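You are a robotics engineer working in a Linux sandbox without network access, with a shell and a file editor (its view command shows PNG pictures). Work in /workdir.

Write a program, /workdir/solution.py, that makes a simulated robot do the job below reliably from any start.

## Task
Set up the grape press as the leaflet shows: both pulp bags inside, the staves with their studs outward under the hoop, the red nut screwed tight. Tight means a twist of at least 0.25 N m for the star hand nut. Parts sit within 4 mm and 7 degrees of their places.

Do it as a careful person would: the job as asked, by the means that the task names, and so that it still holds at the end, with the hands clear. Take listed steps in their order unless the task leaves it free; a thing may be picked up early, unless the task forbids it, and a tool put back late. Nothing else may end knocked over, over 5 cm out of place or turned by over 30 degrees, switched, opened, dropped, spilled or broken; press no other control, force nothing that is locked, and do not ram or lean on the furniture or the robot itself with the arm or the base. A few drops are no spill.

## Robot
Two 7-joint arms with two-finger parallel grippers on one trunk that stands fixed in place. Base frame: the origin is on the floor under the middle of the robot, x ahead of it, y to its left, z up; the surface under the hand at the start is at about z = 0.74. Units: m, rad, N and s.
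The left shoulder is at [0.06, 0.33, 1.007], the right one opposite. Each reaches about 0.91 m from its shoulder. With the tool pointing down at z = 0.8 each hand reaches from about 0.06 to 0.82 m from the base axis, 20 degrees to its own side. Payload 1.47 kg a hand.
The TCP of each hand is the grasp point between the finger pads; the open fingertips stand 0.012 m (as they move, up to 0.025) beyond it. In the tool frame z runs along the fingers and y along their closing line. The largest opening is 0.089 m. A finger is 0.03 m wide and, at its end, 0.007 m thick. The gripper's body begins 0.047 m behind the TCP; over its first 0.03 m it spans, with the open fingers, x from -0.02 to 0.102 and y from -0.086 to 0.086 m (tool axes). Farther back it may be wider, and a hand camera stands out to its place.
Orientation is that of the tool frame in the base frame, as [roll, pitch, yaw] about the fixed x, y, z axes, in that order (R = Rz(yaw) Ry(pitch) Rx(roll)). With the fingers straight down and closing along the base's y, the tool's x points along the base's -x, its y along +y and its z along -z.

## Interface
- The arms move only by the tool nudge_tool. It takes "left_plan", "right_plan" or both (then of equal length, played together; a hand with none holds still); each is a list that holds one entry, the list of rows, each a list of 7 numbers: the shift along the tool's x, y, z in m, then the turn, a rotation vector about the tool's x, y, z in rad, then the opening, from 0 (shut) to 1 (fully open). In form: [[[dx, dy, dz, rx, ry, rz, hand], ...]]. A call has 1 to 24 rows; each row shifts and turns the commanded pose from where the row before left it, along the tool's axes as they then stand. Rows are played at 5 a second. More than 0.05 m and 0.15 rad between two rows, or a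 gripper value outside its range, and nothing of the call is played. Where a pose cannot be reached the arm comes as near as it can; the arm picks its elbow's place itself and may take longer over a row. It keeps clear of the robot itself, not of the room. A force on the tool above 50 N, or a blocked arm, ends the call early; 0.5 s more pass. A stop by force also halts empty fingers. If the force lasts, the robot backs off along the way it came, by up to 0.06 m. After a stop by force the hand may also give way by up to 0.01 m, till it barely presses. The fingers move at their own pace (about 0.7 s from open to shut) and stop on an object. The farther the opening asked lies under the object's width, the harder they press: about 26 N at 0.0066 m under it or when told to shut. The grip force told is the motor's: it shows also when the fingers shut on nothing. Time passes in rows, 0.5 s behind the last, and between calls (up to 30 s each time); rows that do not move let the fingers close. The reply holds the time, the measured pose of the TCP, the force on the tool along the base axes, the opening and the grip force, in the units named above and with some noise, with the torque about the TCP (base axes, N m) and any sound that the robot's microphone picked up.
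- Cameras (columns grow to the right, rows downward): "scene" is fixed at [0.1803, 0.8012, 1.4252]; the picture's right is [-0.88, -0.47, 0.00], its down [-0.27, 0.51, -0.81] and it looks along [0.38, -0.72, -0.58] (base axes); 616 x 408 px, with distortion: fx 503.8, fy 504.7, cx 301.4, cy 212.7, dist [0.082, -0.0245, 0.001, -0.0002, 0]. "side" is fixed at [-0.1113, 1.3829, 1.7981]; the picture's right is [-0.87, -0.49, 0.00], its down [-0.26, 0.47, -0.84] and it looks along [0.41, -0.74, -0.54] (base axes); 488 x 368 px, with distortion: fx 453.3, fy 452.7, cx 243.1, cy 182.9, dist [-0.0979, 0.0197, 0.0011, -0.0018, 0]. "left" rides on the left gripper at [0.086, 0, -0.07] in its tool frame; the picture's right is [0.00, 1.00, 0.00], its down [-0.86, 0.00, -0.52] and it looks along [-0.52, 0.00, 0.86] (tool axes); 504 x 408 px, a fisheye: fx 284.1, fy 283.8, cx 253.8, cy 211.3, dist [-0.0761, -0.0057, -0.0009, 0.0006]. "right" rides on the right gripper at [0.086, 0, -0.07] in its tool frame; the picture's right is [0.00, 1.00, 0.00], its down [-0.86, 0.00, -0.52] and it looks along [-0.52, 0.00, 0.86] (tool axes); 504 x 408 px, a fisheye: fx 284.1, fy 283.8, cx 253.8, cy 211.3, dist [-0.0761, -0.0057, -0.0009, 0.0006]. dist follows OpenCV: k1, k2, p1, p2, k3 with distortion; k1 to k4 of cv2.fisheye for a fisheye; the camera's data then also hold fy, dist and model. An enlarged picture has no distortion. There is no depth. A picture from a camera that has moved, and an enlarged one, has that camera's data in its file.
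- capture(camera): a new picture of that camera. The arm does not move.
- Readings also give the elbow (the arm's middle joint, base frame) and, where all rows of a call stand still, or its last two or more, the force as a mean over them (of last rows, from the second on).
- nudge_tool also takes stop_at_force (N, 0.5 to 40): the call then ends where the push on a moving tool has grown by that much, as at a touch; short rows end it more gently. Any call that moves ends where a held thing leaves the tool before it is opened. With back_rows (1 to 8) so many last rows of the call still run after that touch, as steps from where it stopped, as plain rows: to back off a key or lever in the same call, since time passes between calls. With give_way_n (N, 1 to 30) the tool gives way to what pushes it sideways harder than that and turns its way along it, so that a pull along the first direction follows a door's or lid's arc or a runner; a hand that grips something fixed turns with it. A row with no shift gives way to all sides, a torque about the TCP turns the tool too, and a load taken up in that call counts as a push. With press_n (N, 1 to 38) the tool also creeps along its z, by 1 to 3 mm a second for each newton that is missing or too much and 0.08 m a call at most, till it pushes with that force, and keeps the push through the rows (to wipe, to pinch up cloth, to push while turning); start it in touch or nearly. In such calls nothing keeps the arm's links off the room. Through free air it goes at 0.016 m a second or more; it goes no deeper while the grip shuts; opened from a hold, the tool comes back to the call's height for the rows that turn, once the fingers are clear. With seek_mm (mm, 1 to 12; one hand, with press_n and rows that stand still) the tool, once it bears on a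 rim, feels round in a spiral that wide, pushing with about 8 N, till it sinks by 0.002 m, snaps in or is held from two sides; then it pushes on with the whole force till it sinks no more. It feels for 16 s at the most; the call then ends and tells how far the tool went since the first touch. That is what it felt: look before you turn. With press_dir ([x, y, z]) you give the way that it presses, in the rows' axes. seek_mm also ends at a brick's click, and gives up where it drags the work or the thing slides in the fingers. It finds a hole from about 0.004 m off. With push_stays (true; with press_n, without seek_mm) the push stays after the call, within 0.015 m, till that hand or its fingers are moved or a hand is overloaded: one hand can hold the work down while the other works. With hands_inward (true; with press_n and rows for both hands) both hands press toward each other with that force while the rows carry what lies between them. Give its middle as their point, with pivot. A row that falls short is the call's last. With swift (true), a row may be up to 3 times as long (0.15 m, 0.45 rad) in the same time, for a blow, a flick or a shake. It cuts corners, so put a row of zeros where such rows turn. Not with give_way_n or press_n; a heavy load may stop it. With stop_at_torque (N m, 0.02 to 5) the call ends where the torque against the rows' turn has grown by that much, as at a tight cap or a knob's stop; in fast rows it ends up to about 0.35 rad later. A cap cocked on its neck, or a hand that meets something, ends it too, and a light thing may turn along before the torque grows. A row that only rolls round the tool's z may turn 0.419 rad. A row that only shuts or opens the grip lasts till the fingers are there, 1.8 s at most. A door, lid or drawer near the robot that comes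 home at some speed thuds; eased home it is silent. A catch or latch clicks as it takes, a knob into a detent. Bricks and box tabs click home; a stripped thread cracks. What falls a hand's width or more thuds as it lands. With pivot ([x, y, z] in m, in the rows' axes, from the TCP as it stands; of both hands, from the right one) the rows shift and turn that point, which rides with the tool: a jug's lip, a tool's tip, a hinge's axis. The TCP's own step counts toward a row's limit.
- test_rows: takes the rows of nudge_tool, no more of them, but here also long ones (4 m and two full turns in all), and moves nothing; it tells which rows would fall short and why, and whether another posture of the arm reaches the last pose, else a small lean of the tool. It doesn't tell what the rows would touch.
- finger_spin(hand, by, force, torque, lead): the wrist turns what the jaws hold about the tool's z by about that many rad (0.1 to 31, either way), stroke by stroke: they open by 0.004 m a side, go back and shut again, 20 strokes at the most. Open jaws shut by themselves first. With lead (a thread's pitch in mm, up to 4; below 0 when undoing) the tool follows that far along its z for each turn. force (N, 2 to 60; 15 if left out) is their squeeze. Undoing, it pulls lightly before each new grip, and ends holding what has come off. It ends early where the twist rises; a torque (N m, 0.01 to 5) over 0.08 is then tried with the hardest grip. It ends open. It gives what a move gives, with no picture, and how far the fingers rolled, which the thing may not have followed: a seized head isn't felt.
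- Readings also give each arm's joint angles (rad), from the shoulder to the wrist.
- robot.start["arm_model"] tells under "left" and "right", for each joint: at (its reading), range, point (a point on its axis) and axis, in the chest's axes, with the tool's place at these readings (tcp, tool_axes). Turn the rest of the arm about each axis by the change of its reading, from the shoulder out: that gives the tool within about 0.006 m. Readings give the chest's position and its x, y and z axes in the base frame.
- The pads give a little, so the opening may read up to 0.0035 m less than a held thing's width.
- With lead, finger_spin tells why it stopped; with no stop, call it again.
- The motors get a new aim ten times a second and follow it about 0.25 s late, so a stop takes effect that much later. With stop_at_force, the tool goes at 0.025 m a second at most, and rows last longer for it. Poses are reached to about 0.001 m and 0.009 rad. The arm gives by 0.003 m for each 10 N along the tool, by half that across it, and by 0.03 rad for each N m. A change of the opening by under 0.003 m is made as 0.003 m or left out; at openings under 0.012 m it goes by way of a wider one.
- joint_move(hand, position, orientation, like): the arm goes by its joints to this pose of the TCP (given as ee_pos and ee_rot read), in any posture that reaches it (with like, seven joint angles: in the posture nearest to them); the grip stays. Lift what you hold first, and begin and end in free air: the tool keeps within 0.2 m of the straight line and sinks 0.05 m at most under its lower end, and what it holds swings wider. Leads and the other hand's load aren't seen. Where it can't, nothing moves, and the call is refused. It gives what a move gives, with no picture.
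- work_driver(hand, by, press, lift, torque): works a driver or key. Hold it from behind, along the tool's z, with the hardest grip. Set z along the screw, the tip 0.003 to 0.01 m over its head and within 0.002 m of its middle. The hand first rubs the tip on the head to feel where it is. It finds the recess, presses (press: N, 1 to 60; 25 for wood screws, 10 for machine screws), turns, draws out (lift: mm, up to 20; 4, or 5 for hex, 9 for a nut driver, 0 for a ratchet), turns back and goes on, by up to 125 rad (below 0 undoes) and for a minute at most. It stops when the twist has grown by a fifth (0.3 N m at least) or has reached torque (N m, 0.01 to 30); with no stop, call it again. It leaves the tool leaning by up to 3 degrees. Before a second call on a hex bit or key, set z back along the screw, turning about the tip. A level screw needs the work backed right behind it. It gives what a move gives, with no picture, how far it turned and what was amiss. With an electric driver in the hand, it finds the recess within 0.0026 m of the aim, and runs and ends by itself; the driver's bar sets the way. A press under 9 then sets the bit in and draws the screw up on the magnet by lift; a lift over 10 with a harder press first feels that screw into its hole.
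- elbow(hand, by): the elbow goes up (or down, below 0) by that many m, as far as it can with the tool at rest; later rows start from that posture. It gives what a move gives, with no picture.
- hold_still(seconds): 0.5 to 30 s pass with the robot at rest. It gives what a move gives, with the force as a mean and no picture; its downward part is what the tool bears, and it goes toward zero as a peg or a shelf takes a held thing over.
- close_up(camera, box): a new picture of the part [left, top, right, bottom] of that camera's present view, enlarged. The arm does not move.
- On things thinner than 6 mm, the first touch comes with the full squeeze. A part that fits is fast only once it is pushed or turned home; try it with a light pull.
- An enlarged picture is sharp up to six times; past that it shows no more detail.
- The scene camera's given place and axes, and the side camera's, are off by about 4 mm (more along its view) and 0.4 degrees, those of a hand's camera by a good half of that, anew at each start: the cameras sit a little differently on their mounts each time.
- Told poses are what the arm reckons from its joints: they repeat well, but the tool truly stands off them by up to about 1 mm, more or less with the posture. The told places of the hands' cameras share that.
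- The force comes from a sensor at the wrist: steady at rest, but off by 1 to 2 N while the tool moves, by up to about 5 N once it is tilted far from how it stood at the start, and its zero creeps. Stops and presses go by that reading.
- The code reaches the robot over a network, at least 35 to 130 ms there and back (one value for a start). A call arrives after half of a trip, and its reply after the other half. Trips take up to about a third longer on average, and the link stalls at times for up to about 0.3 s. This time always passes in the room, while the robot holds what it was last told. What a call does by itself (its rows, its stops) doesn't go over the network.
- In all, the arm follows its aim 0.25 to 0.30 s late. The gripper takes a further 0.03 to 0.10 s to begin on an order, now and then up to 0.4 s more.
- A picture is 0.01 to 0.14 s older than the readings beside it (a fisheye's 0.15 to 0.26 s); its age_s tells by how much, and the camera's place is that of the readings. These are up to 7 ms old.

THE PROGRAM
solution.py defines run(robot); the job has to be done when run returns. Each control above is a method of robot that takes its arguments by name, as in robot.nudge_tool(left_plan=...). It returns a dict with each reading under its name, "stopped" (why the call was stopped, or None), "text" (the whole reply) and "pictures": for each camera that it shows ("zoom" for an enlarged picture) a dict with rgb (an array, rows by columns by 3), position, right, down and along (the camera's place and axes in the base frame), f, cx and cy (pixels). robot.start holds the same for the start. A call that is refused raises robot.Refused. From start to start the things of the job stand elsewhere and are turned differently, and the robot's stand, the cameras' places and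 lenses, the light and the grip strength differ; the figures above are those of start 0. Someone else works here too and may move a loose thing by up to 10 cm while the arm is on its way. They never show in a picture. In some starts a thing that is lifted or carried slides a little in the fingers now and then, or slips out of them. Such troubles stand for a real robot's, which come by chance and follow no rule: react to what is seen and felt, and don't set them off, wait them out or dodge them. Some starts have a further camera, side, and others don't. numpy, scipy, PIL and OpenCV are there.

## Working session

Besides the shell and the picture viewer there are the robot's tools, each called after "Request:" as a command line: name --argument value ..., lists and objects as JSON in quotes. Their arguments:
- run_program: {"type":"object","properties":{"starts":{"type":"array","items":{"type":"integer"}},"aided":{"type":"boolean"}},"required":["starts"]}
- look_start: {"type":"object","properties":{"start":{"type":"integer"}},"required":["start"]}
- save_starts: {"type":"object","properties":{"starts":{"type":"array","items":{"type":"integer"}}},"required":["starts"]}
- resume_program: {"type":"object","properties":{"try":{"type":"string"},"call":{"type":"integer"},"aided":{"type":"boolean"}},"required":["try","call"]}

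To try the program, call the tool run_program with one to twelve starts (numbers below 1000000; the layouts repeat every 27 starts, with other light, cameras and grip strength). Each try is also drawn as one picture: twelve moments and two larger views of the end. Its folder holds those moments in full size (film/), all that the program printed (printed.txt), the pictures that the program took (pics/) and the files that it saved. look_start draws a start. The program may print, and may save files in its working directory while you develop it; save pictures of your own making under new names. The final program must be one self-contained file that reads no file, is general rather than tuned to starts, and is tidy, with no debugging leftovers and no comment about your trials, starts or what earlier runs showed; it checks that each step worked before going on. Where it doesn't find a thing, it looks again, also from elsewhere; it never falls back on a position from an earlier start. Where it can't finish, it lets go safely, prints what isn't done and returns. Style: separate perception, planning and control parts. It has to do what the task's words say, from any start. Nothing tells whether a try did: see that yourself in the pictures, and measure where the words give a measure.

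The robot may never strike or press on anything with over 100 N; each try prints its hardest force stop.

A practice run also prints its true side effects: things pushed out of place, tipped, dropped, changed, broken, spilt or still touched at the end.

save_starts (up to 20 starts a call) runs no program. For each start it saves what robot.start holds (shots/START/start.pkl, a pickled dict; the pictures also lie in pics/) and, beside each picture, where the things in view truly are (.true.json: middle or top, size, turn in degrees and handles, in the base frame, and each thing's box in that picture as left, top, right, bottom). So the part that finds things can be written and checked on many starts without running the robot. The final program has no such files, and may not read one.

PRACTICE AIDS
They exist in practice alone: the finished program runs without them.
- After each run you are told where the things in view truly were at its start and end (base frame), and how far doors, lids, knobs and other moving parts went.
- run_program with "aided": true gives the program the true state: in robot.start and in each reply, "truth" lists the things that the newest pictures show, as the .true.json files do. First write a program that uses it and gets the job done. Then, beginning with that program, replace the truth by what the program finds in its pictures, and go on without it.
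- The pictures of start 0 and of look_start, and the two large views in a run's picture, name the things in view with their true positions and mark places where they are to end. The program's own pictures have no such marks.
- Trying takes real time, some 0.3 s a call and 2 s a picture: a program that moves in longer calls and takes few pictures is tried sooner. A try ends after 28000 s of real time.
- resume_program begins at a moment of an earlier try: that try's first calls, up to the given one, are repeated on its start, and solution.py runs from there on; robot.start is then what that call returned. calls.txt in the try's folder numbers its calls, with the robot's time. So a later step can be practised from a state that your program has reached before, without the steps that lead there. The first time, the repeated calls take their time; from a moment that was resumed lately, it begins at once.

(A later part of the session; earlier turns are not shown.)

```bash
cd /workdir; cat src/e_plan.py; cat src/g_control.py
```

```text
# ======================================================================================
# Planning
# ======================================================================================

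HANDS = ("left", "right")
SIDE = {"left": 1, "right": -1}
SHOULDER = {hand: np.array([0.06, 0.33 * SIDE[hand], 1.007]) for hand in HANDS}
ARM_LENGTH, WRIST_OFFSET, WRIST_TO_TCP = 0.649, 0.076, 0.247
LEAST_SLACK, MOST_SLACK = 0.006, 0.45
MOST_TWIST = 150 * DEG
FULL_GAP = 0.089
CAMERA_ON_TOOL = np.array([0.086, 0.0, -0.07])
SIGHT_ANGLE = 25 * DEG  # a line of sight this far off the tool's z passes the fingers
CLEAR_Z = MAT_Z + SPINDLE_TOP + 0.022  # what is carried across stays above this


def slack(hand, tool):
    """How much farther the arm could stretch at this pose."""
    axis = tool[:3, 2]
    to_wrist = tool[:3, 3] - WRIST_TO_TCP * axis - SHOULDER[hand]
    along = to_wrist @ axis
    return ARM_LENGTH - np.hypot(along, norm(to_wrist - along * axis) - WRIST_OFFSET)


def outward(hand, position):
    return bearing(position - SHOULDER[hand])


def twist_of(hand, tool):
    """How far the camera's side is turned from pointing away from the shoulder: the last joint's angle."""
    return wrap(lean_and_heading(tool)[1] - outward(hand, tool[:3, 3]))


def reachable(hand, tool):
    return LEAST_SLACK <= slack(hand, tool) <= MOST_SLACK and abs(twist_of(hand, tool)) <= MOST_TWIST


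def swivel(hand, tool, elbow):
    """How far the elbow has swung aside from its highest place."""
    to_wrist = unit(tool[:3, 3] - WRIST_TO_TCP * tool[:3, 2] - SHOULDER[hand])
    aside = unit(np.cross(UP, to_wrist))
    return np.arctan2((elbow - SHOULDER[hand]) @ aside, (elbow - SHOULDER[hand]) @ np.cross(to_wrist, aside))


def posture(hand, tool):
    """Joint angles near the elbow-up posture for this pose."""
    mirror = -SIDE[hand]
    return [mirror * outward(hand, tool[:3, 3]), 0.0, 0.0, 1.7, 0.0, 1.2, -mirror * twist_of(hand, tool)]


def within_reach(hand, tool, wanted=0.012, about=None):
    """The pose, leant outward or inward as far as the arm needs to reach it."""
    away = spin(z=outward(hand, tool[:3, 3]))[:3, 0]
    for _ in range(120):
        spare = slack(hand, tool)
        if wanted <= spare <= MOST_SLACK:
            break
        tool = turned(tool, np.cross(away, UP) * np.sign(wanted - spare) * 0.5 * DEG, about)
    return tool


def fingertip(gap):
    """How far the fingertips stand beyond the TCP at this gap."""
    return np.sqrt(0.055 ** 2 - (gap / 2 - 0.009) ** 2) - 0.030


def gripper_solids(gap):
    tip, inside = fingertip(gap), gap / 2
    finger = [box(pair(0.0155), (inside, inside + 0.007), (tip - 0.009, tip)),
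              box(pair(0.0155), (inside, inside + 0.012), (tip - 0.038, tip - 0.009)),
              box(pair(0.0155), (inside, inside + 0.024), (tip - 0.070, tip - 0.038)),
              box(pair(0.009), (inside, inside + 0.041), (-0.085, tip - 0.055))]
    return finger + [part.at(spin(z=np.pi)) for part in finger] + [
        box(pair(0.031), pair(0.05), (-0.08, -0.047)), box(pair(0.036), pair(0.05), (-0.12, -0.08)),
        box(pair(0.045), pair(0.05), (-0.25, -0.12)), box((-0.058, 0), pair(0.03), (-0.12, -0.076)),
        box((0.071, 0.112), pair(0.017), (-0.10, -0.061)), box((0, 0.08), pair(0.017), (-0.13, -0.085))]


GRIPPER_POINTS = {}


def gripper_points(gap):
    key = round(gap / 0.002)
    if key not in GRIPPER_POINTS:
        GRIPPER_POINTS[key] = np.vstack([s.surface(0.006 if s.half.max() < 0.02 else 0.012)
                                         for s in gripper_solids(key * 0.002)])
    return GRIPPER_POINTS[key]


def room(tool, gap, solids, back=(0.0,), direction=None):
    """How clear of the solids the gripper stays at this pose and so far back along a direction."""
    direction = -tool[:3, 2] if direction is None else direction
    points = place(tool, gripper_points(gap))
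    return min(clearance(points + distance * direction, solids) for distance in back)


def route(hand, start, goal, hanging):
    """Three legs from pose to pose: up, across and down. `hanging` are the points, in the
    tool frame, that must pass over the press. Where the arm is too short, the tool leans."""
    def raised(tool):
        return moved(tool, max(CLEAR_Z - place(tool, hanging)[:, 2].min(), 0) * UP)

    def leg(a, b, step=0.042):
        (lean_a, _), (lean_b, _) = lean_and_heading(a), lean_and_heading(b)
        twist_a, twist_b = twist_of(hand, a), twist_of(hand, b)
        count = int(max(norm(b[:3, 3] - a[:3, 3]) / step, norm(turn_of(inverse(a) @ b)) / 0.13,
                        abs(twist_b - twist_a) / 0.125) + 0.98)
        poses = []
        for t in np.arange(1, count + 1) / max(count, 1):
            position = a[:3, 3] + t * (b[:3, 3] - a[:3, 3])
            level = tool_pose(position, outward(hand, position) + twist_a + t * (twist_b - twist_a))
            poses.append(within_reach(hand, turned(level, lean_a + t * (lean_b - lean_a)), wanted))
        return poses

    wanted = max(min(0.012, slack(hand, start), slack(hand, goal)) - 0.0005, 0.002)
    return [leg(start, raised(start)), leg(raised(start), raised(goal)), leg(raised(goal), goal, 0.018)[:-1] + [goal]]


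def other_hand(hand):
    return HANDS[1 - HANDS.index(hand)]


def nearer_hand(point):
    return min(HANDS, key=lambda hand: norm(point - SHOULDER[hand]))


def view_pose(hand, target, distance, solids, twist=0.0, pitch=SIGHT_ANGLE, sideways=0.0):
    """A tool pose from which the hand's camera looks at the target, clear of the solids."""
    heading = outward(hand, target)
    axes = turned(tool_pose((0, 0, 0), heading + twist, pitch), spin(z=heading)[:3, 0] * sideways)
    sight = place(axes, [-np.sin(SIGHT_ANGLE), 0, np.cos(SIGHT_ANGLE)])
    for farther in np.arange(0, 0.2, 0.02):
        tool = moved(axes, target - (distance + farther) * sight - place(axes, CAMERA_ON_TOOL))
        tool = within_reach(hand, tool, 0.02, target)
        if room(tool, FULL_GAP, solids, (0, 0.04, 0.08), UP) > 0.018:
            break
    return tool


# ======================================================================================
# Control
# ======================================================================================

LONGEST_STEP, WIDEST_TURN, MOST_ROWS = 0.048, 0.145, 24


class Link:
    """The robot, and its newest readings."""

    def __init__(self, robot):
        self.robot, self.readings, self.at_rest = robot, robot.start, True

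    def call(self, control, **arguments):
        reply = getattr(self.robot, control)(**arguments)
        self.readings = {**self.readings, **reply}
        return reply

    def rest(self):
        """Pictures and forces lag behind a move."""
        if not self.at_rest:
            self.call("hold_still", seconds=0.5)
            self.at_rest = True


class Arm:
    """One arm with its gripper and its camera."""

    def __init__(self, link, name):
        self.link, self.name = link, name
        self.aim = self.pose
        self.opening = min(self.gap / FULL_GAP, 1.0)
        self.held, self.grasp, self.held_gap = None, None, 0.0
        self.lens = Camera(link.readings["pictures"][name])
        self.mount = inverse(self.pose) @ self.lens.pose
        self.mount_error, self.cast = np.eye(4), np.zeros(2)
        self.bias = np.eye(4)  # from where things are believed to be to where this arm finds them

    # ------------------------------------------------------------------------ readings

    def read(self, what):
        return np.array(self.link.readings[f"{self.name}_{what}"], float)

    @property
    def pose(self):
        return shift(*self.read("ee_pos")) @ spin(*Rotation.from_euler("xyz", self.read("ee_rot")).as_rotvec())

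    @property
    def gap(self):
        return float(self.read("finger_gap"))

    @property
    def force(self):
        return self.read("force")

    def held_pose(self):
        return self.pose @ inverse(self.grasp)

    def solids(self):
        return [s.at(self.pose) for s in gripper_solids(self.gap)[:8]]

    # ------------------------------------------------------------------------ pictures

    def view(self, control, **arguments):
        self.link.rest()
        pictures = self.link.call(control, camera=self.name, **arguments)["pictures"]
        return View(pictures["zoom" if control == "close_up" else self.name], self.mount_error, self.cast)

    def glance(self):
        return self.view("capture")

    def zoom(self, points, margin):
        """An enlarged picture of the points and `margin` round them."""
        camera = self.lens.at(self.pose @ self.mount @ self.mount_error)
        pixels = camera.project(points)
        pad = margin * camera.focal[0] / norm(np.mean(points, 0) - camera.pose[:3, 3])
        half = np.clip((pixels.max(0) - pixels.min(0)).max() / 2 + pad, 42, 150)
        middle = np.clip((pixels.max(0) + pixels.min(0)) / 2, half, camera.size - half - 1)
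        return self.view("close_up", box=[int(v) for v in (*(middle - half), *(middle + half))])

    # --------------------------------------------------------------------------- moves

    def rows_to(self, poses, step):
        """The rows from the commanded pose through these poses, each with the pose it ends at."""
        rows, at = [], self.aim
        for pose in poses:
            travel, turn = pose[:3, 3] - at[:3, 3], turn_of(inverse(at) @ pose)
            count = int(max(norm(travel) / step, norm(turn) / WIDEST_TURN) - 1e-6) + 1
            for _ in range(max(count, 1)):
                row = [*(travel / count @ at[:3, :3]), *(turn / count)]
                at = at @ offset(row)
                rows.append(([float(v) for v in row] + [float(self.opening)], at))
        return rows

    def play(self, poses, step=LONGEST_STEP, rest=False, **options):
        """Moves through the poses. Gives None, or why the robot stopped early."""
        rows = self.rows_to(list(poses) + 2 * rest * [poses[-1]], step)
        stopped = None
        while rows and not stopped:
            now, rows = rows[:MOST_ROWS], rows[MOST_ROWS:]
            stopped = self.link.call("nudge_tool", **{f"{self.name}_plan": [[row for row, _ in now]]}, **options)["stopped"]
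            self.aim = self.nearest_to_tool([self.aim] + [pose for _, pose in now]) if stopped else now[-1][1]
            if stopped and "as much as was asked" not in stopped: print("   STOP", stopped)  # dbg
            self.link.at_rest = rest and not stopped
            self.check_hold()
        error = inverse(self.aim) @ self.pose
        if options.get("press_n") or norm(error[:3, 3]) > 0.006 or norm(turn_of(error)) > 0.04:
            if not options.get("press_n"): print("   RESYNC", (error[:3, 3] * 1000).round(1), turn_of(error).round(3), self.read("joint angles"))  # dbg
            self.aim = self.pose
        return stopped

    def nearest_to_tool(self, path):
        """The pose on the path where the tool has got to: there a stop leaves the commanded pose."""
        tool = self.pose
        between = [moved(a, t * (b[:3, 3] - a[:3, 3])) @ spin(*t * turn_of(inverse(a) @ b))
                   for a, b in zip(path, path[1:]) for t in np.linspace(0, 1, 21)]
        return min(between, key=lambda p: norm(p[:3, 3] - tool[:3, 3]) + 0.03 * norm(p[:3, :3] - tool[:3, :3]))

    def check_hold(self):
        if self.held is not None and self.gap < 0.55 * self.held_gap:
            raise Setback(f"the {self.let_go().kind} slips out of the fingers")

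    def let_go(self):
        """Notes that the part in the hand is free from here on, and gives it."""
        part, part.pose, part.is_disturbed = self.held, self.held_pose(), True
        self.held = None
        return part

    def move(self, pose, **options):
        return self.play([pose], **options)

    def move_by(self, by, **options):
        return self.move(moved(self.aim, by), **options)

    def travel(self, goal, rest=False):
        """Goes to a pose in free air, over everything on the table."""
        hanging = gripper_points(self.gap)
        if self.held is not None:
            hanging = np.vstack([hanging, place(inverse(self.grasp), CORNERS[self.held.kind])])
        for attempt in range(3):
            if attempt == 2:
                self.unwind()
            elif attempt or abs(swivel(self.name, self.pose, self.read("elbow"))) > 30 * DEG:
                s0, t0 = swivel(self.name, self.pose, self.read("elbow")), self.link.readings["time_s"]  # dbg
                self.link.call("elbow", hand=self.name, by=0.2)
                print("   elbow", attempt, round(s0 / DEG), round(swivel(self.name, self.pose, self.read("elbow")) / DEG), self.link.readings["time_s"] - t0, ((self.pose - self.aim)[:3, 3] * 1000).round(1))  # dbg
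            up, across, down = route(self.name, self.aim, goal, hanging)
            if not self.play(up + up[-1:] + across + across[-1:] + down, rest=rest):
                if norm(self.pose[:3, 3] - goal[:3, 3]) < 0.006:
                    return
        raise Trouble(f"the {self.name} arm does not get to {goal[:3, 3].round(3)}")

    def unwind(self):
        """Rises well above the table and takes up the usual posture, where the wrist has turned over."""
        high = moved(self.aim, max(1.08 - self.aim[2, 3], 0) * UP)
        self.move(within_reach(self.name, high))
        self.swing_to(within_reach(self.name, tool_pose(self.aim[:3, 3], outward(self.name, self.aim[:3, 3]))))

    def swing_to(self, goal):
        """Goes by the joints, into the elbow-up posture; only well above the table."""
        self.link.call("joint_move", hand=self.name, position=goal[:3, 3].tolist(),
                       orientation=Rotation.from_matrix(goal[:3, :3]).as_euler("xyz").tolist(),
                       like=[float(angle) for angle in posture(self.name, goal)])
        self.aim, self.link.at_rest = goal, False

    def centre(self, point, target, tolerance=0.0004):
        """Corrects by the readings till a point of the tool frame is over the target."""
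        for _ in range(2):
            error = (target - place(self.pose, point)) * (1, 1, 0)
            if norm(error) > tolerance:
                self.move_by(error)

    def open_to(self, gap):
        self.opening = float(np.clip(gap / FULL_GAP, 0, 1))

    def set_gap(self, gap):
        self.open_to(gap)
        self.move(self.aim)

    def grip(self, part, grasp, least, most):
        """Shuts the fingers; tells whether they hold something of the expected width."""
        self.set_gap(0.0)
        if least <= self.gap <= most:
            self.held, self.grasp, self.held_gap = part, grasp, self.gap
        print("   grip", part.kind, self.gap, self.read("grip_force"), self.force)  # dbg
        return self.held is not None

    def release(self, wider):
        """Opens the fingers by that much more."""
        self.let_go()
        self.set_gap(self.gap + wider)

    def screw(self, by, torque):
        """Turns the nut between the fingers, and ends open. Gives how far, and whether the torque was reached."""
        self.held = None
        reply = self.link.call("finger_spin", hand=self.name, by=by, force=15, torque=torque,
                               lead=np.sign(by) * THREAD_PITCH * 1000)
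        self.aim, self.link.at_rest = self.pose, False
        self.open_to(self.gap)
        if reply["stopped"]: print("   SPIN", reply["stopped"])  # dbg
        return np.sign(by) * abs(reply["fingers rolled"]), "torque" in (reply["stopped"] or "")
```

```bash
cd /workdir; cat src/f_plan2.py
```

```text
# ------------------------------------------------------------------------------- grasps

# `gap` is the opening and `taking` the tool in the part's frame as the fingers come;
# `holding` is the tool once they have shut.
Grasp = collections.namedtuple("Grasp", "cost width gap taking holding")

APPROACH = 0.05
MOST_LEAN = 50 * DEG
NUT_BETWEEN_WINGS, NUT_ACROSS = 0.041, 0.044


def degrees(*values):
    return np.array(values) * DEG


def grasp_with(cost, width, taking, holding):
    return Grasp(cost, width, min(width + 0.016 + width / 8, FULL_GAP - 0.002), taking, holding)


def roll_of(grasp):
    return norm(turn_of(inverse(grasp.taking) @ grasp.holding))


def pinch(point, heading, pitch, width, cost=0.0, roll=0.0, frame=np.eye(4)):
    """The grasp with the fingertips on either side of a point; the upright through it runs up the pads."""
    tips = frame @ tool_pose(point, heading, pitch)
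    back = shift(0.008 * np.clip(pitch / (20 * DEG), -1, 1), 0, -fingertip(width))
    cost += (pitch / (30 * DEG)) ** 2 + (roll / (9 * DEG)) ** 2
    return grasp_with(cost, width, tips @ shift(z=-0.01) @ spin(x=roll) @ shift(z=0.01) @ back, tips @ back)


def bag_grasp(side, way, lean):
    """The pads on a bag's flat and round side, toward one end and leaning out, clear of the spindle."""
    tips = tool_pose((0, side * (0.009 + 0.0155 * np.cos(lean)), 0.030), way * np.pi / 2, -lean * side * way)
    return grasp_with(((lean - 19 * DEG) / (7 * DEG)) ** 2, BAG_THICKNESS, *2 * [tips @ shift(z=-fingertip(BAG_THICKNESS))])


def stave_grasp(side, pitch):
    """The pads on the top of a stave's faces, the camera on one side."""
    tips = tool_pose([0, side * 0.009 * np.sin(pitch), STAVE_HEIGHT - 0.014 + 0.008 * abs(np.sin(pitch))], side * np.pi / 2, pitch)
    return grasp_with((pitch / (14 * DEG)) ** 2, STAVE_THICKNESS, *2 * [tips @ shift(z=-fingertip(STAVE_THICKNESS))])


@functools.cache
def exact_grasps(kind):
    """Grasps with which a part can be put into its place."""
    around, pitches = np.arange(24) * 15 * DEG, degrees(0, 8, -8, 16, -16, 24, -24)
    if kind == "bag":
        return [bag_grasp(*how) for how in itertools.product((1, -1), (1, -1), degrees(13, 16, 20, 26, 32))]
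    if kind == "stave":
        return [stave_grasp(*how) for how in itertools.product((1, -1), [*pitches, 30 * DEG])]
    if kind == "hoop":
        return [pinch((0, side * HANDLE_RADIUS, 0.017 + 0.008 * abs(np.sin(pitch))), heading, pitch, HANDLE_WIDTH)
                for side, heading, pitch in itertools.product((1, -1), (0, np.pi), pitches[:5])]
    if kind == "nut":
        return [pinch((0, 0, 0.008), heading, 0, NUT_BETWEEN_WINGS) for heading in degrees(45, 135, 225, 315)]
    low, width = {"plate": (0.022, 2 * HUB_RADIUS), "washer": (0.003, 2 * WASHER_RADIUS)}[kind]
    return [pinch((0, 0, low + 0.008 * abs(np.sin(pitch))), heading, pitch, width)
            for heading, pitch in itertools.product(around, pitches)]


def four_sides(middle, width, height, lows):
    """The four ways to lie that turns about a frame's x give a part: for each a frame under the part's middle,
    its width along that frame's y, and how low the fingertips may go."""
    sizes = (width, height)
    return [(middle @ spin(x=k * np.pi / 2) @ shift(z=-sizes[1 - k % 2] / 2), sizes[k % 2], lows[k % 2]) for k in range(4)]


SIDES = {
    "stave": four_sides(shift(z=STAVE_HEIGHT / 2) @ spin(y=-np.pi / 2), STAVE_WIDTH, STAVE_THICKNESS,
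                        [(0.002, 0.0045), (0.006, 0.013, 0.018)]),
    "bag": four_sides(shift(z=BAG_HEIGHT / 2) @ spin(z=np.pi / 2), BAG_THICKNESS, BAG_HEIGHT, [(0.019, 0.029), (0.008, 0.017)]),
    "nut": four_sides(shift(z=WING_MIDDLE) @ spin(z=np.pi / 4) @ spin(y=-np.pi / 2), NUT_ACROSS, NUT_ACROSS, 2 * [(0.013, 0.022)])
    + [(shift(z=NUT_HEIGHT) @ spin(z=a) @ spin(x=np.pi), NUT_BETWEEN_WINGS, (0.002, 0.005)) for a in degrees(45, 135)],
}


def side_grasps(kind, alongs, pitches, rolls):
    """Grasps across a part that lies on any of its sides."""
    return [pinch((along, 0, low + 0.0075 * abs(np.sin(pitch))), heading, pitch, width, depth + abs(along) / 0.03, roll, frame)
            for frame, width, lows in SIDES[kind] for depth, low in enumerate(lows)
            for along, heading, pitch, roll in itertools.product(alongs, (0, np.pi), pitches, rolls)]


@functools.cache
def rough_grasps(kind):
    """Grasps that will do to bring a part to a better spot; it may rock into line with the pads."""
    around, pitches = np.arange(24) * 15 * DEG, np.arange(-70, 71, 10) * DEG
    rolls = degrees(0, 6, -6, 12, -12, 18, -18, 24, -24, 30, -30)
    if kind == "stave":
        return side_grasps(kind, (0, 0.015, -0.015, 0.03, -0.03, 0.04, -0.04), np.arange(-105, 106, 7.5) * DEG, degrees(0, 20, -20))
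    if kind == "bag":
        grasps = side_grasps(kind, (0, 0.015, -0.015, 0.025, -0.025, 0.033, -0.033), pitches[2:-2], rolls)
        return [g for g in grasps if clearance(place(g.holding, [[0, 0, fingertip(g.width) - 0.011]]), SOLIDS[kind]) < 0]
    if kind == "hoop":
        return [pinch((0, side * HANDLE_RADIUS, 0.020), heading, pitch, HANDLE_WIDTH)
                for side, heading, pitch in itertools.product((1, -1), (0, np.pi), pitches[3:-3])]
    sides, lows, rolls = {
        "plate": ([(h, 2 * HUB_RADIUS, 0) for h in around], (0.024,), rolls[:1]),
        "washer": ([(h, 2 * WASHER_RADIUS, 0) for h in around], (0.003, 0.005), rolls[:3]),
        "nut": ([(h, NUT_BETWEEN_WINGS, 0) for h in degrees(45, 135, 225, 315)]
                + [(h, 2 * WING_RADIUS, 1) for h in degrees(0, 90, 180, 270)], (0.008, 0.013), rolls[:7]),
    }[kind]
    grasps = [pinch((0, 0, low + 0.004 * abs(np.sin(pitch))), heading, pitch, width, cost + depth, roll)
              for (heading, width, cost), (depth, low), pitch, roll in itertools.product(sides, enumerate(lows), pitches, rolls)]
    return grasps + (side_grasps(kind, (0,), np.arange(-45, 46, 7.5) * DEG, rolls[:5]) if kind == "nut" else [])


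def strain(hand, tool):
    """How awkward a pose is for an arm; infinite where it is out of reach."""
    lean = np.arccos(np.clip(-tool[2, 2], -1, 1))
    if lean > MOST_LEAN or not reachable(hand, tool):
        return np.inf
    spare = slack(hand, tool)
    return (twist_of(hand, tool) / 2.2) ** 2 + max(60 * (0.025 - spare), 25 * (spare - 0.31), 0) + (lean / (30 * DEG)) ** 2


def taking_cost(hand, part, grasp):
    """The strain of a grasp, and more for each time that one like it has failed."""
    tool = part.pose @ grasp.taking
    if abs((part.pose @ grasp.holding)[2, 1]) > np.sin(MOST_LEAN):
        return np.inf
    return strain(hand, tool) + 4 * sum(norm((tool - other)[:3] * (1, 1, 1, 20)) < 0.4 for other in part.missed_from)


def snag(cloth, tool, gap):
    """How much cloth, in cubic centimetres, may lie where the fingers pass and close."""
    x, y, z = place(inverse(tool), cloth).T
    return ((np.abs(x) < 0.018) & (np.abs(y) < gap / 2 + 0.004) & (z < fingertip(gap) + 0.002)).sum() * (100 * CLOTH_CELL) ** 3


def fitted(part, grasp, solids):
    """The grasp, with the fingers less wide if that is safer; None where there is no room for it."""
    tool = part.pose @ grasp.taking
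    if room(tool, grasp.width, solids) > 0.0008 and room(tool, grasp.width, solids, (0.03, 0.06, 0.1), UP) > 0.004:
        for cost, gap in ((0, grasp.gap), (1.5, (grasp.gap + grasp.width) / 2)):
            risk = snag(part.cloth, tool, gap)
            if risk < 0.7 and room(tool, gap, solids + part.solids(), (0, 0.02, APPROACH)) > 0.0015:
                return grasp._replace(cost=grasp.cost + cost + 5 * risk, gap=gap)
    return None


# --------------------------------------------------------------------------------- ways

# `taker`, if any, is the grasp and the tool pose with which the other hand takes the part at the goal;
# `track`, if any, is the tool poses of a push.
Way = collections.namedtuple("Way", "cost hand grasp goal taker track", defaults=[None, None])

LOOK_SWING, LOOK_HEIGHT = 7 * DEG, 0.012


def can_leave(goal, grasp, solids):
    return room(goal @ grasp.holding, grasp.width + 0.003, solids, (0, 0.02, 0.05), UP) > 0.0008


def easiest_ends(hand, grasp, goals, limit=np.inf):
    """Those of the goals, given with their costs, to which an arm can bring a part; the easiest first."""
    ends = [(cost + strain(hand, goal @ grasp.holding), goal) for cost, goal in goals]
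    return sorted((end for end in ends if end[0] < limit), key=lambda end: end[0])[:12]


def plan_way(part, grasps, goals, solids):
    """The easiest way for one arm to take a part to one of the goals(hand, grasp), given with their costs; or None."""
    takes = [(grasp.cost + taking_cost(hand, part, grasp), hand, grasp) for hand in HANDS for grasp in grasps]
    best = None
    for cost, hand, grasp in sorted(takes, key=lambda take: take[0]):
        limit = np.inf if best is None else best.cost - 0.3
        if cost >= limit:
            break
        ends = easiest_ends(hand, grasp, goals(hand, grasp), limit - cost)
        fit = fitted(part, grasp, solids) if ends else None
        if fit is not None:
            cost += fit.cost - grasp.cost
            best = next((Way(cost + more, hand, fit, goal) for more, goal in ends
                         if cost + more < limit and can_leave(goal, grasp, solids)), best)
    return best


def socket_entry(hand, socket, lean):
    """The stave at the mouth of its socket, its top leaning toward the shoulder by `lean`."""
    away = spin(z=outward(hand, socket[:3, 3]))[:3, 0]
    return turned(moved(socket, SOCKET_DEPTH * UP), np.cross(away, UP) * lean)


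def look_pose(entry, grasp):
    """Above the socket, with the stave's foot swung outward, clear of its neighbours."""
    return turned(moved(entry @ grasp, LOOK_HEIGHT * UP), -entry[:3, 1] * LOOK_SWING)


def stave_ways(stave, socket):
    """The ways that the arms reach to take a stave to the mouth of a socket, the easiest first."""
    ways = []
    for hand, grasp in itertools.product(HANDS, exact_grasps("stave")):
        taking = taking_cost(hand, stave, grasp)
        for lean in degrees(0, 1, 2, 3, 4, 5) if taking < np.inf else ():
            entry = socket_entry(hand, socket, lean)
            tool = entry @ grasp.holding
            if reachable(hand, tool):
                cost = (grasp.cost + 0.3 * taking + (lean / (1.7 * DEG)) ** 2 + (twist_of(hand, tool) / 2.5) ** 2
                        + 0.4 * (hand == "right") + 100 * max(0.012 - slack(hand, tool), 0))
                ways.append(Way(cost, hand, grasp, entry))
                break
    return sorted(ways, key=lambda way: way.cost)


def next_stave(staves, sockets, count):
    """The stave to set next and the number of its socket, one of the first few. One that is not known to stand goes first;
    the others are shared out so that all are easy to bring."""
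    for stave in staves:
        if stave.is_disturbed or tilt_of(stave.pose) > 15 * DEG:
            return stave, 0
    ways = [[(stave_ways(stave, socket) + [Way(40, "left", None, None)])[0] for stave in staves] for socket in sockets]
    order = 0.001 * np.outer(np.arange(len(sockets)), np.arange(len(staves)))
    pairs = list(zip(*linear_sum_assignment(np.array([[way.cost for way in row] for row in ways]) - order)))
    row, column = max(pairs[:count], key=lambda pair: ways[pair[0]][pair[1]].hand == "right")
    return staves[column], row


def seats(kind, press, taken):
    """The poses in which a part is where the leaflet shows it; the nut at the top of the thread."""
    if kind == "bag":
        return [pocket_pose(press, side) for side in (0, 1)
                if all(norm(pocket_pose(press, side)[:3, 3] - pose[:3, 3]) > 0.02 for pose in taken)]
    height = SPINDLE_TOP if kind == "nut" else seat_height(kind)
    return [press @ shift(z=height) @ spin(z=a) for a in np.arange(0, 360, 180 if kind == "hoop" else 30) * DEG]


def plan_exact(part, goals, solids):
    """A way that takes a part straight to one of its goals, or None."""
    if part.kind == "stave":
        for way in stave_ways(part, goals[0]):
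            grasp = fitted(part, way.grasp, solids)
            if grasp and room(look_pose(way.goal, grasp.holding), STAVE_THICKNESS, solids, (0, 0.04), UP) > 0.002:
                return way._replace(grasp=grasp)
    elif tilt_of(part.pose) < 6 * DEG:
        return plan_way(part, exact_grasps(part.kind), lambda hand, grasp: [(0, goal) for goal in goals], solids)
    return None


# ------------------------------------------------------------- by way of the free table

def grounded(kind, pose):
    return moved(pose, (TABLE_Z - place(pose, CORNERS[kind])[:, 2].min()) * UP)


def table_spots(kind, attitude, press, solids, rating):
    """Free poses on the table before the board for a part in an attitude, each with its cost, which is
    what rating(part) gives. Spots toward the robot's middle come first; for staves, a little toward the rack."""
    part, spots = Part(kind, attitude), []
    nearest, handiest = BOARD_X[0] - 0.035 - 0.6 * part.radius(), 0.14 * (kind == "stave") - press[1, 3] / 2
    places = itertools.product((0, 0.07), np.arange(-0.30, 0.37, 0.06))
    for back, y in sorted(places, key=lambda at: 3 * at[0] + abs(at[1] - handiest)):
        for yaw in np.arange(0, 360, 30) * DEG:
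            there = Part(kind, grounded(kind, press @ shift(nearest - back, y) @ spin(z=yaw) @ shift(*-part.middle()) @ attitude))
            if clearance(np.vstack([s.surface(0.015) for s in there.solids()]) + 0.03 * UP, solids) > 0.02:
                spots.append((rating(there), there.pose))
        if sum(cost < np.inf for cost, _ in spots) > 12:
            break
    return [spot for spot in spots if spot[0] < np.inf]


def leaning_less(kind, spots, grasp):
    """Those spots that the tool's lean allows; a small part may be tipped a little to spare the lean."""
    lean = norm(lean_and_heading(spots[0][1] @ grasp.holding)[0]) if spots else np.inf
    if kind not in ("washer", "nut") or lean < MOST_LEAN - 10 * DEG:
        return spots if lean < MOST_LEAN else []
    return [(cost + 10 * tip, grounded(kind, turned(pose, -unit(lean_and_heading(pose @ grasp.holding)[0]) * tip)))
            for cost, pose in spots for tip in degrees(0, 10, 20) if lean - tip < MOST_LEAN and (tip < 15 * DEG or pose[2, 2] > 0.5)]


def standing_spots(kind, press, goals, solids):
    """Spots on the table where a part can stand, and from where it can go to a goal if any are given."""
    def onward(there):
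        if not goals or kind in ("plate", "washer"):
            return 0.0
        way = plan_exact(there, goals, solids)
        return np.inf if way is None else way.cost

    return table_spots(kind, np.eye(4), press, solids, onward)


def lying_spots(kind, press, solids):
    """For each side of a part, spots on the table where it can lie so that it is easily stood up."""
    def awkwardness(there):
        turn = bearing(-there.pose[:3, 2]) - outward(nearer_hand(there.middle()), there.middle())
        return np.inf if np.cos(turn) < 0.3 else 1 - np.cos(turn)

    return [table_spots(kind, spin(*turn_of(inverse(frame))), press, solids, awkwardness)
            for frame, _, _ in SIDES.get(kind, ()) if abs(frame[2, 2]) < 0.5]


def ends_on_table(kind, spot_sets):
    """The goals(hand, grasp) that some sets of spots offer, each set for one attitude."""
    return lambda hand, grasp: [end for spots in spot_sets for end in leaning_less(kind, spots, grasp)]


def plan_standing(part, press, goals, solids):
    """A way to stand a part on the table where it is easier to bring to a goal; or None."""
    grasps = rough_grasps(part.kind) + (exact_grasps("stave") if part.kind == "stave" else [])
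    return plan_way(part, grasps, ends_on_table(part.kind, [standing_spots(part.kind, press, goals, solids)]), solids)


def plan_lying(part, press, solids):
    """A way to lay a part on its side on the table, where it is easier to stand up; or None."""
    return plan_way(part, rough_grasps(part.kind), ends_on_table(part.kind, lying_spots(part.kind, press, solids)), solids)


def meetings(hand, grasp, press, solids):
    """Where a bag that is held by its top and its bottom can pass to the other hand, both tools leaning alike:
    (cost, the bag's pose, the other hand's grasp and its tool pose)."""
    giver, found = [s.at(grasp.holding) for s in gripper_solids(grasp.width)], []
    middle = shift(BOARD_X[0] - 0.08, 0, 0.13)
    for flip, side, way in itertools.product((np.eye(4), shift(z=BAG_HEIGHT) @ spin(x=np.pi)), (1, -1), (1, -1)):
        other = bag_grasp(side, way, 20 * DEG)
        tool = flip @ other.taking
        down, across = unit(grasp.holding[:3, 2] + tool[:3, 2]), unit(grasp.holding[:3, 2] - tool[:3, 2]) * SIDE[hand]
        turn = Rotation.from_matrix([np.cross(across, down), -across, -down]).as_rotvec()
        pose = shift(*(press @ middle)[:3, 3] * (1, 0, 1)) @ spin(*turn) @ shift(z=-BAG_HEIGHT / 2)
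        cost = strain(other_hand(hand), pose @ tool)
        if cost < np.inf and tool[1, 3] * grasp.holding[1, 3] < 0:
            spare = room(tool, other.gap, giver, (0, APPROACH))
            if spare > 0.012 and min(room(pose @ t, FULL_GAP, solids) for t in (tool, grasp.holding)) > 0.01:
                found.append((cost + 200 * (0.03 - spare), pose, (other, pose @ tool)))
    return sorted(found, key=lambda meeting: meeting[0])


def plan_handover(part, press, solids):
    """A way to turn a bag that lies on its side upright between the two hands; or None."""
    if part.kind != "bag":
        return None
    grasps = [grasp for grasp in rough_grasps("bag") if grasp.width == BAG_HEIGHT and roll_of(grasp) < 8 * DEG]
    way = plan_way(part, grasps, lambda hand, grasp: [m[:2] for m in meetings(hand, grasp, press, solids)], solids)
    return way and way._replace(taker=next(taker for _, pose, taker in meetings(way.hand, way.grasp, press, solids)
                                           if np.allclose(pose, way.goal)))


def plan_staging(part, press, goals, solids):
    """The next move that brings a part nearer to standing handily on the free table; or None."""
    return plan_standing(part, press, goals, solids) or plan_handover(part, press, solids) or plan_lying(part, press, solids)


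def shoves(part):
    """Ways in which shut fingers can slide or turn a part where it lies:
    the point they push at, the direction, and the poses that the part goes through."""
    middle, shares = part.middle(), np.linspace(0, 1, 5)
    axis = spin(z=bearing(part.pose[:3, 2 if part.kind == "stave" else 1]))[:3, 0]

    def extent(way):
        return ((part.corners() - middle) @ way).max()

    for quarter in range(4):
        way = place(spin(z=quarter * np.pi / 2), axis)
        contact = middle - extent(-way) * way
        for distance in (0.03, 0.06, 0.1):
            yield contact, way, [moved(part.pose, t * distance * way) for t in shares]
        for end, angle in itertools.product((axis, -axis), degrees(25, 40, 55)) if quarter % 2 and part.radius() > 0.045 else ():
            turn, pivot = np.cross(end, way) * angle, middle - 0.45 * extent(-end) * end
            yield (contact + 0.7 * extent(end) * end, place(spin(*turn / 2), way),
                   [turned(part.pose, t * turn, pivot) for t in shares])


def pusher(hand, part, contact, way, poses, solids):
    """The tool poses with which a hand does a shove, from just before the part on; or None."""
    tips = place(shift(z=fingertip(0)), [[x, y, 0] for x in pair(0.0155) for y in pair(0.007)])
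    track = [place(pose @ inverse(part.pose), contact * (1, 1, 0) + part.corners()[:, 2].min() * UP) for pose in poses]
    far = max(track, key=lambda point: norm(point - SHOULDER[hand]))
    for lift, lean, twist in itertools.product((0.003, 0.006), degrees(0, 20, 35, 48, 58), degrees(90, -90, 0, 60, -60, 30, -30)):
        axes = tool_pose((0, 0, 0), outward(hand, far), lean) @ spin(z=-twist)
        corners = place(axes, tips)
        nose, lowest = corners[np.argmax(corners @ (way - 0.1 * UP))], corners[:, 2].min()
        tools = [moved(axes, point - nose * (1, 1, 0) + (lift - lowest) * UP) for point in [track[0] - 0.015 * way] + track]
        if (nose[2] - lowest < 0.013 and all(reachable(hand, tool) for tool in tools)
                and room(tools[0], 0, solids + part.solids(), (0, 0.03, 0.06, 0.1), UP) > 0.0015
                and min(room(tool, 0, solids) for tool in tools[1:]) > 0.0015):
            return tools
    return None


def plan_push(part, press, goals, solids):
    """A push that leaves a part where a hand can take it; or None. The way's grasp holds the
    tool before the push, and `track` all its poses."""
    ways = []
    for contact, way, poses in shoves(part):
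        there = Part(part.kind, poses[-1])
        there.cloth, body = part.cloth, np.vstack([s.surface(0.012) for s in Part(part.kind, np.eye(4)).solids()])
        if min(clearance(place(pose, body) + 0.005 * UP, solids) for pose in poses[1:]) < -0.001:
            continue
        hand = nearer_hand(part.middle())
        tools = pusher(hand, part, contact, way, poses, solids)
        onward = tools and plan_way(there, rough_grasps(part.kind), lambda hand, grasp: [(0, there.pose)], solids)
        if onward:
            start = inverse(part.pose) @ tools[0]
            ways.append(Way(onward.cost + 30 * norm((tools[-1] - tools[0])[:3, 3]), hand, Grasp(0, 0, 0, start, start),
                            there.pose, track=tools))
    return min(ways, key=lambda way: way.cost, default=None)


def plan_leaving(kind, hand, grasp, press, goals, solids):
    """A free spot on the table for a part that is in the hand, standing if it can be; or None."""
    for spot_sets in ([standing_spots(kind, press, goals, solids)], lying_spots(kind, press, solids)):
        for _, spot in easiest_ends(hand, grasp, ends_on_table(kind, spot_sets)(hand, grasp)):
            if can_leave(spot, grasp, solids):
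                return spot
    return None


def three_stands(point, solids):
    """A hand, and three tool poses from which it sees what lies round a point from well apart."""
    choices = [(hand, [view_pose(hand, point, 0.27, solids, 0, *how) for how in degrees((pitch, -17), (between, 0), (pitch, 17))])
               for hand in HANDS for pitch, between in ((15, 43), (22, -6)) if hand == nearer_hand(point) or abs(point[1]) < 0.1]
    return min(choices, key=lambda choice: (max(slack(choice[0], stand) for stand in choice[1]) > 0.38,
                                            choice[0] != nearer_hand(point)))


def search_points(point, press):
    """Where to look for something that fell at a point: there first, then farther and farther round."""
    points = [point] + [point + way for radius, count in ((0.11, 6), (0.22, 12)) for way in circle(radius, 0, count)]
    on_table = [at for at in place(inverse(press), points) if TABLE_X[0] < at[0] < BOARD_X[1] + 0.05 and abs(at[1]) < TABLE_Y[1]]
    return [place(press, [x, y, 0.025]) for x, y, _ in on_table]
```

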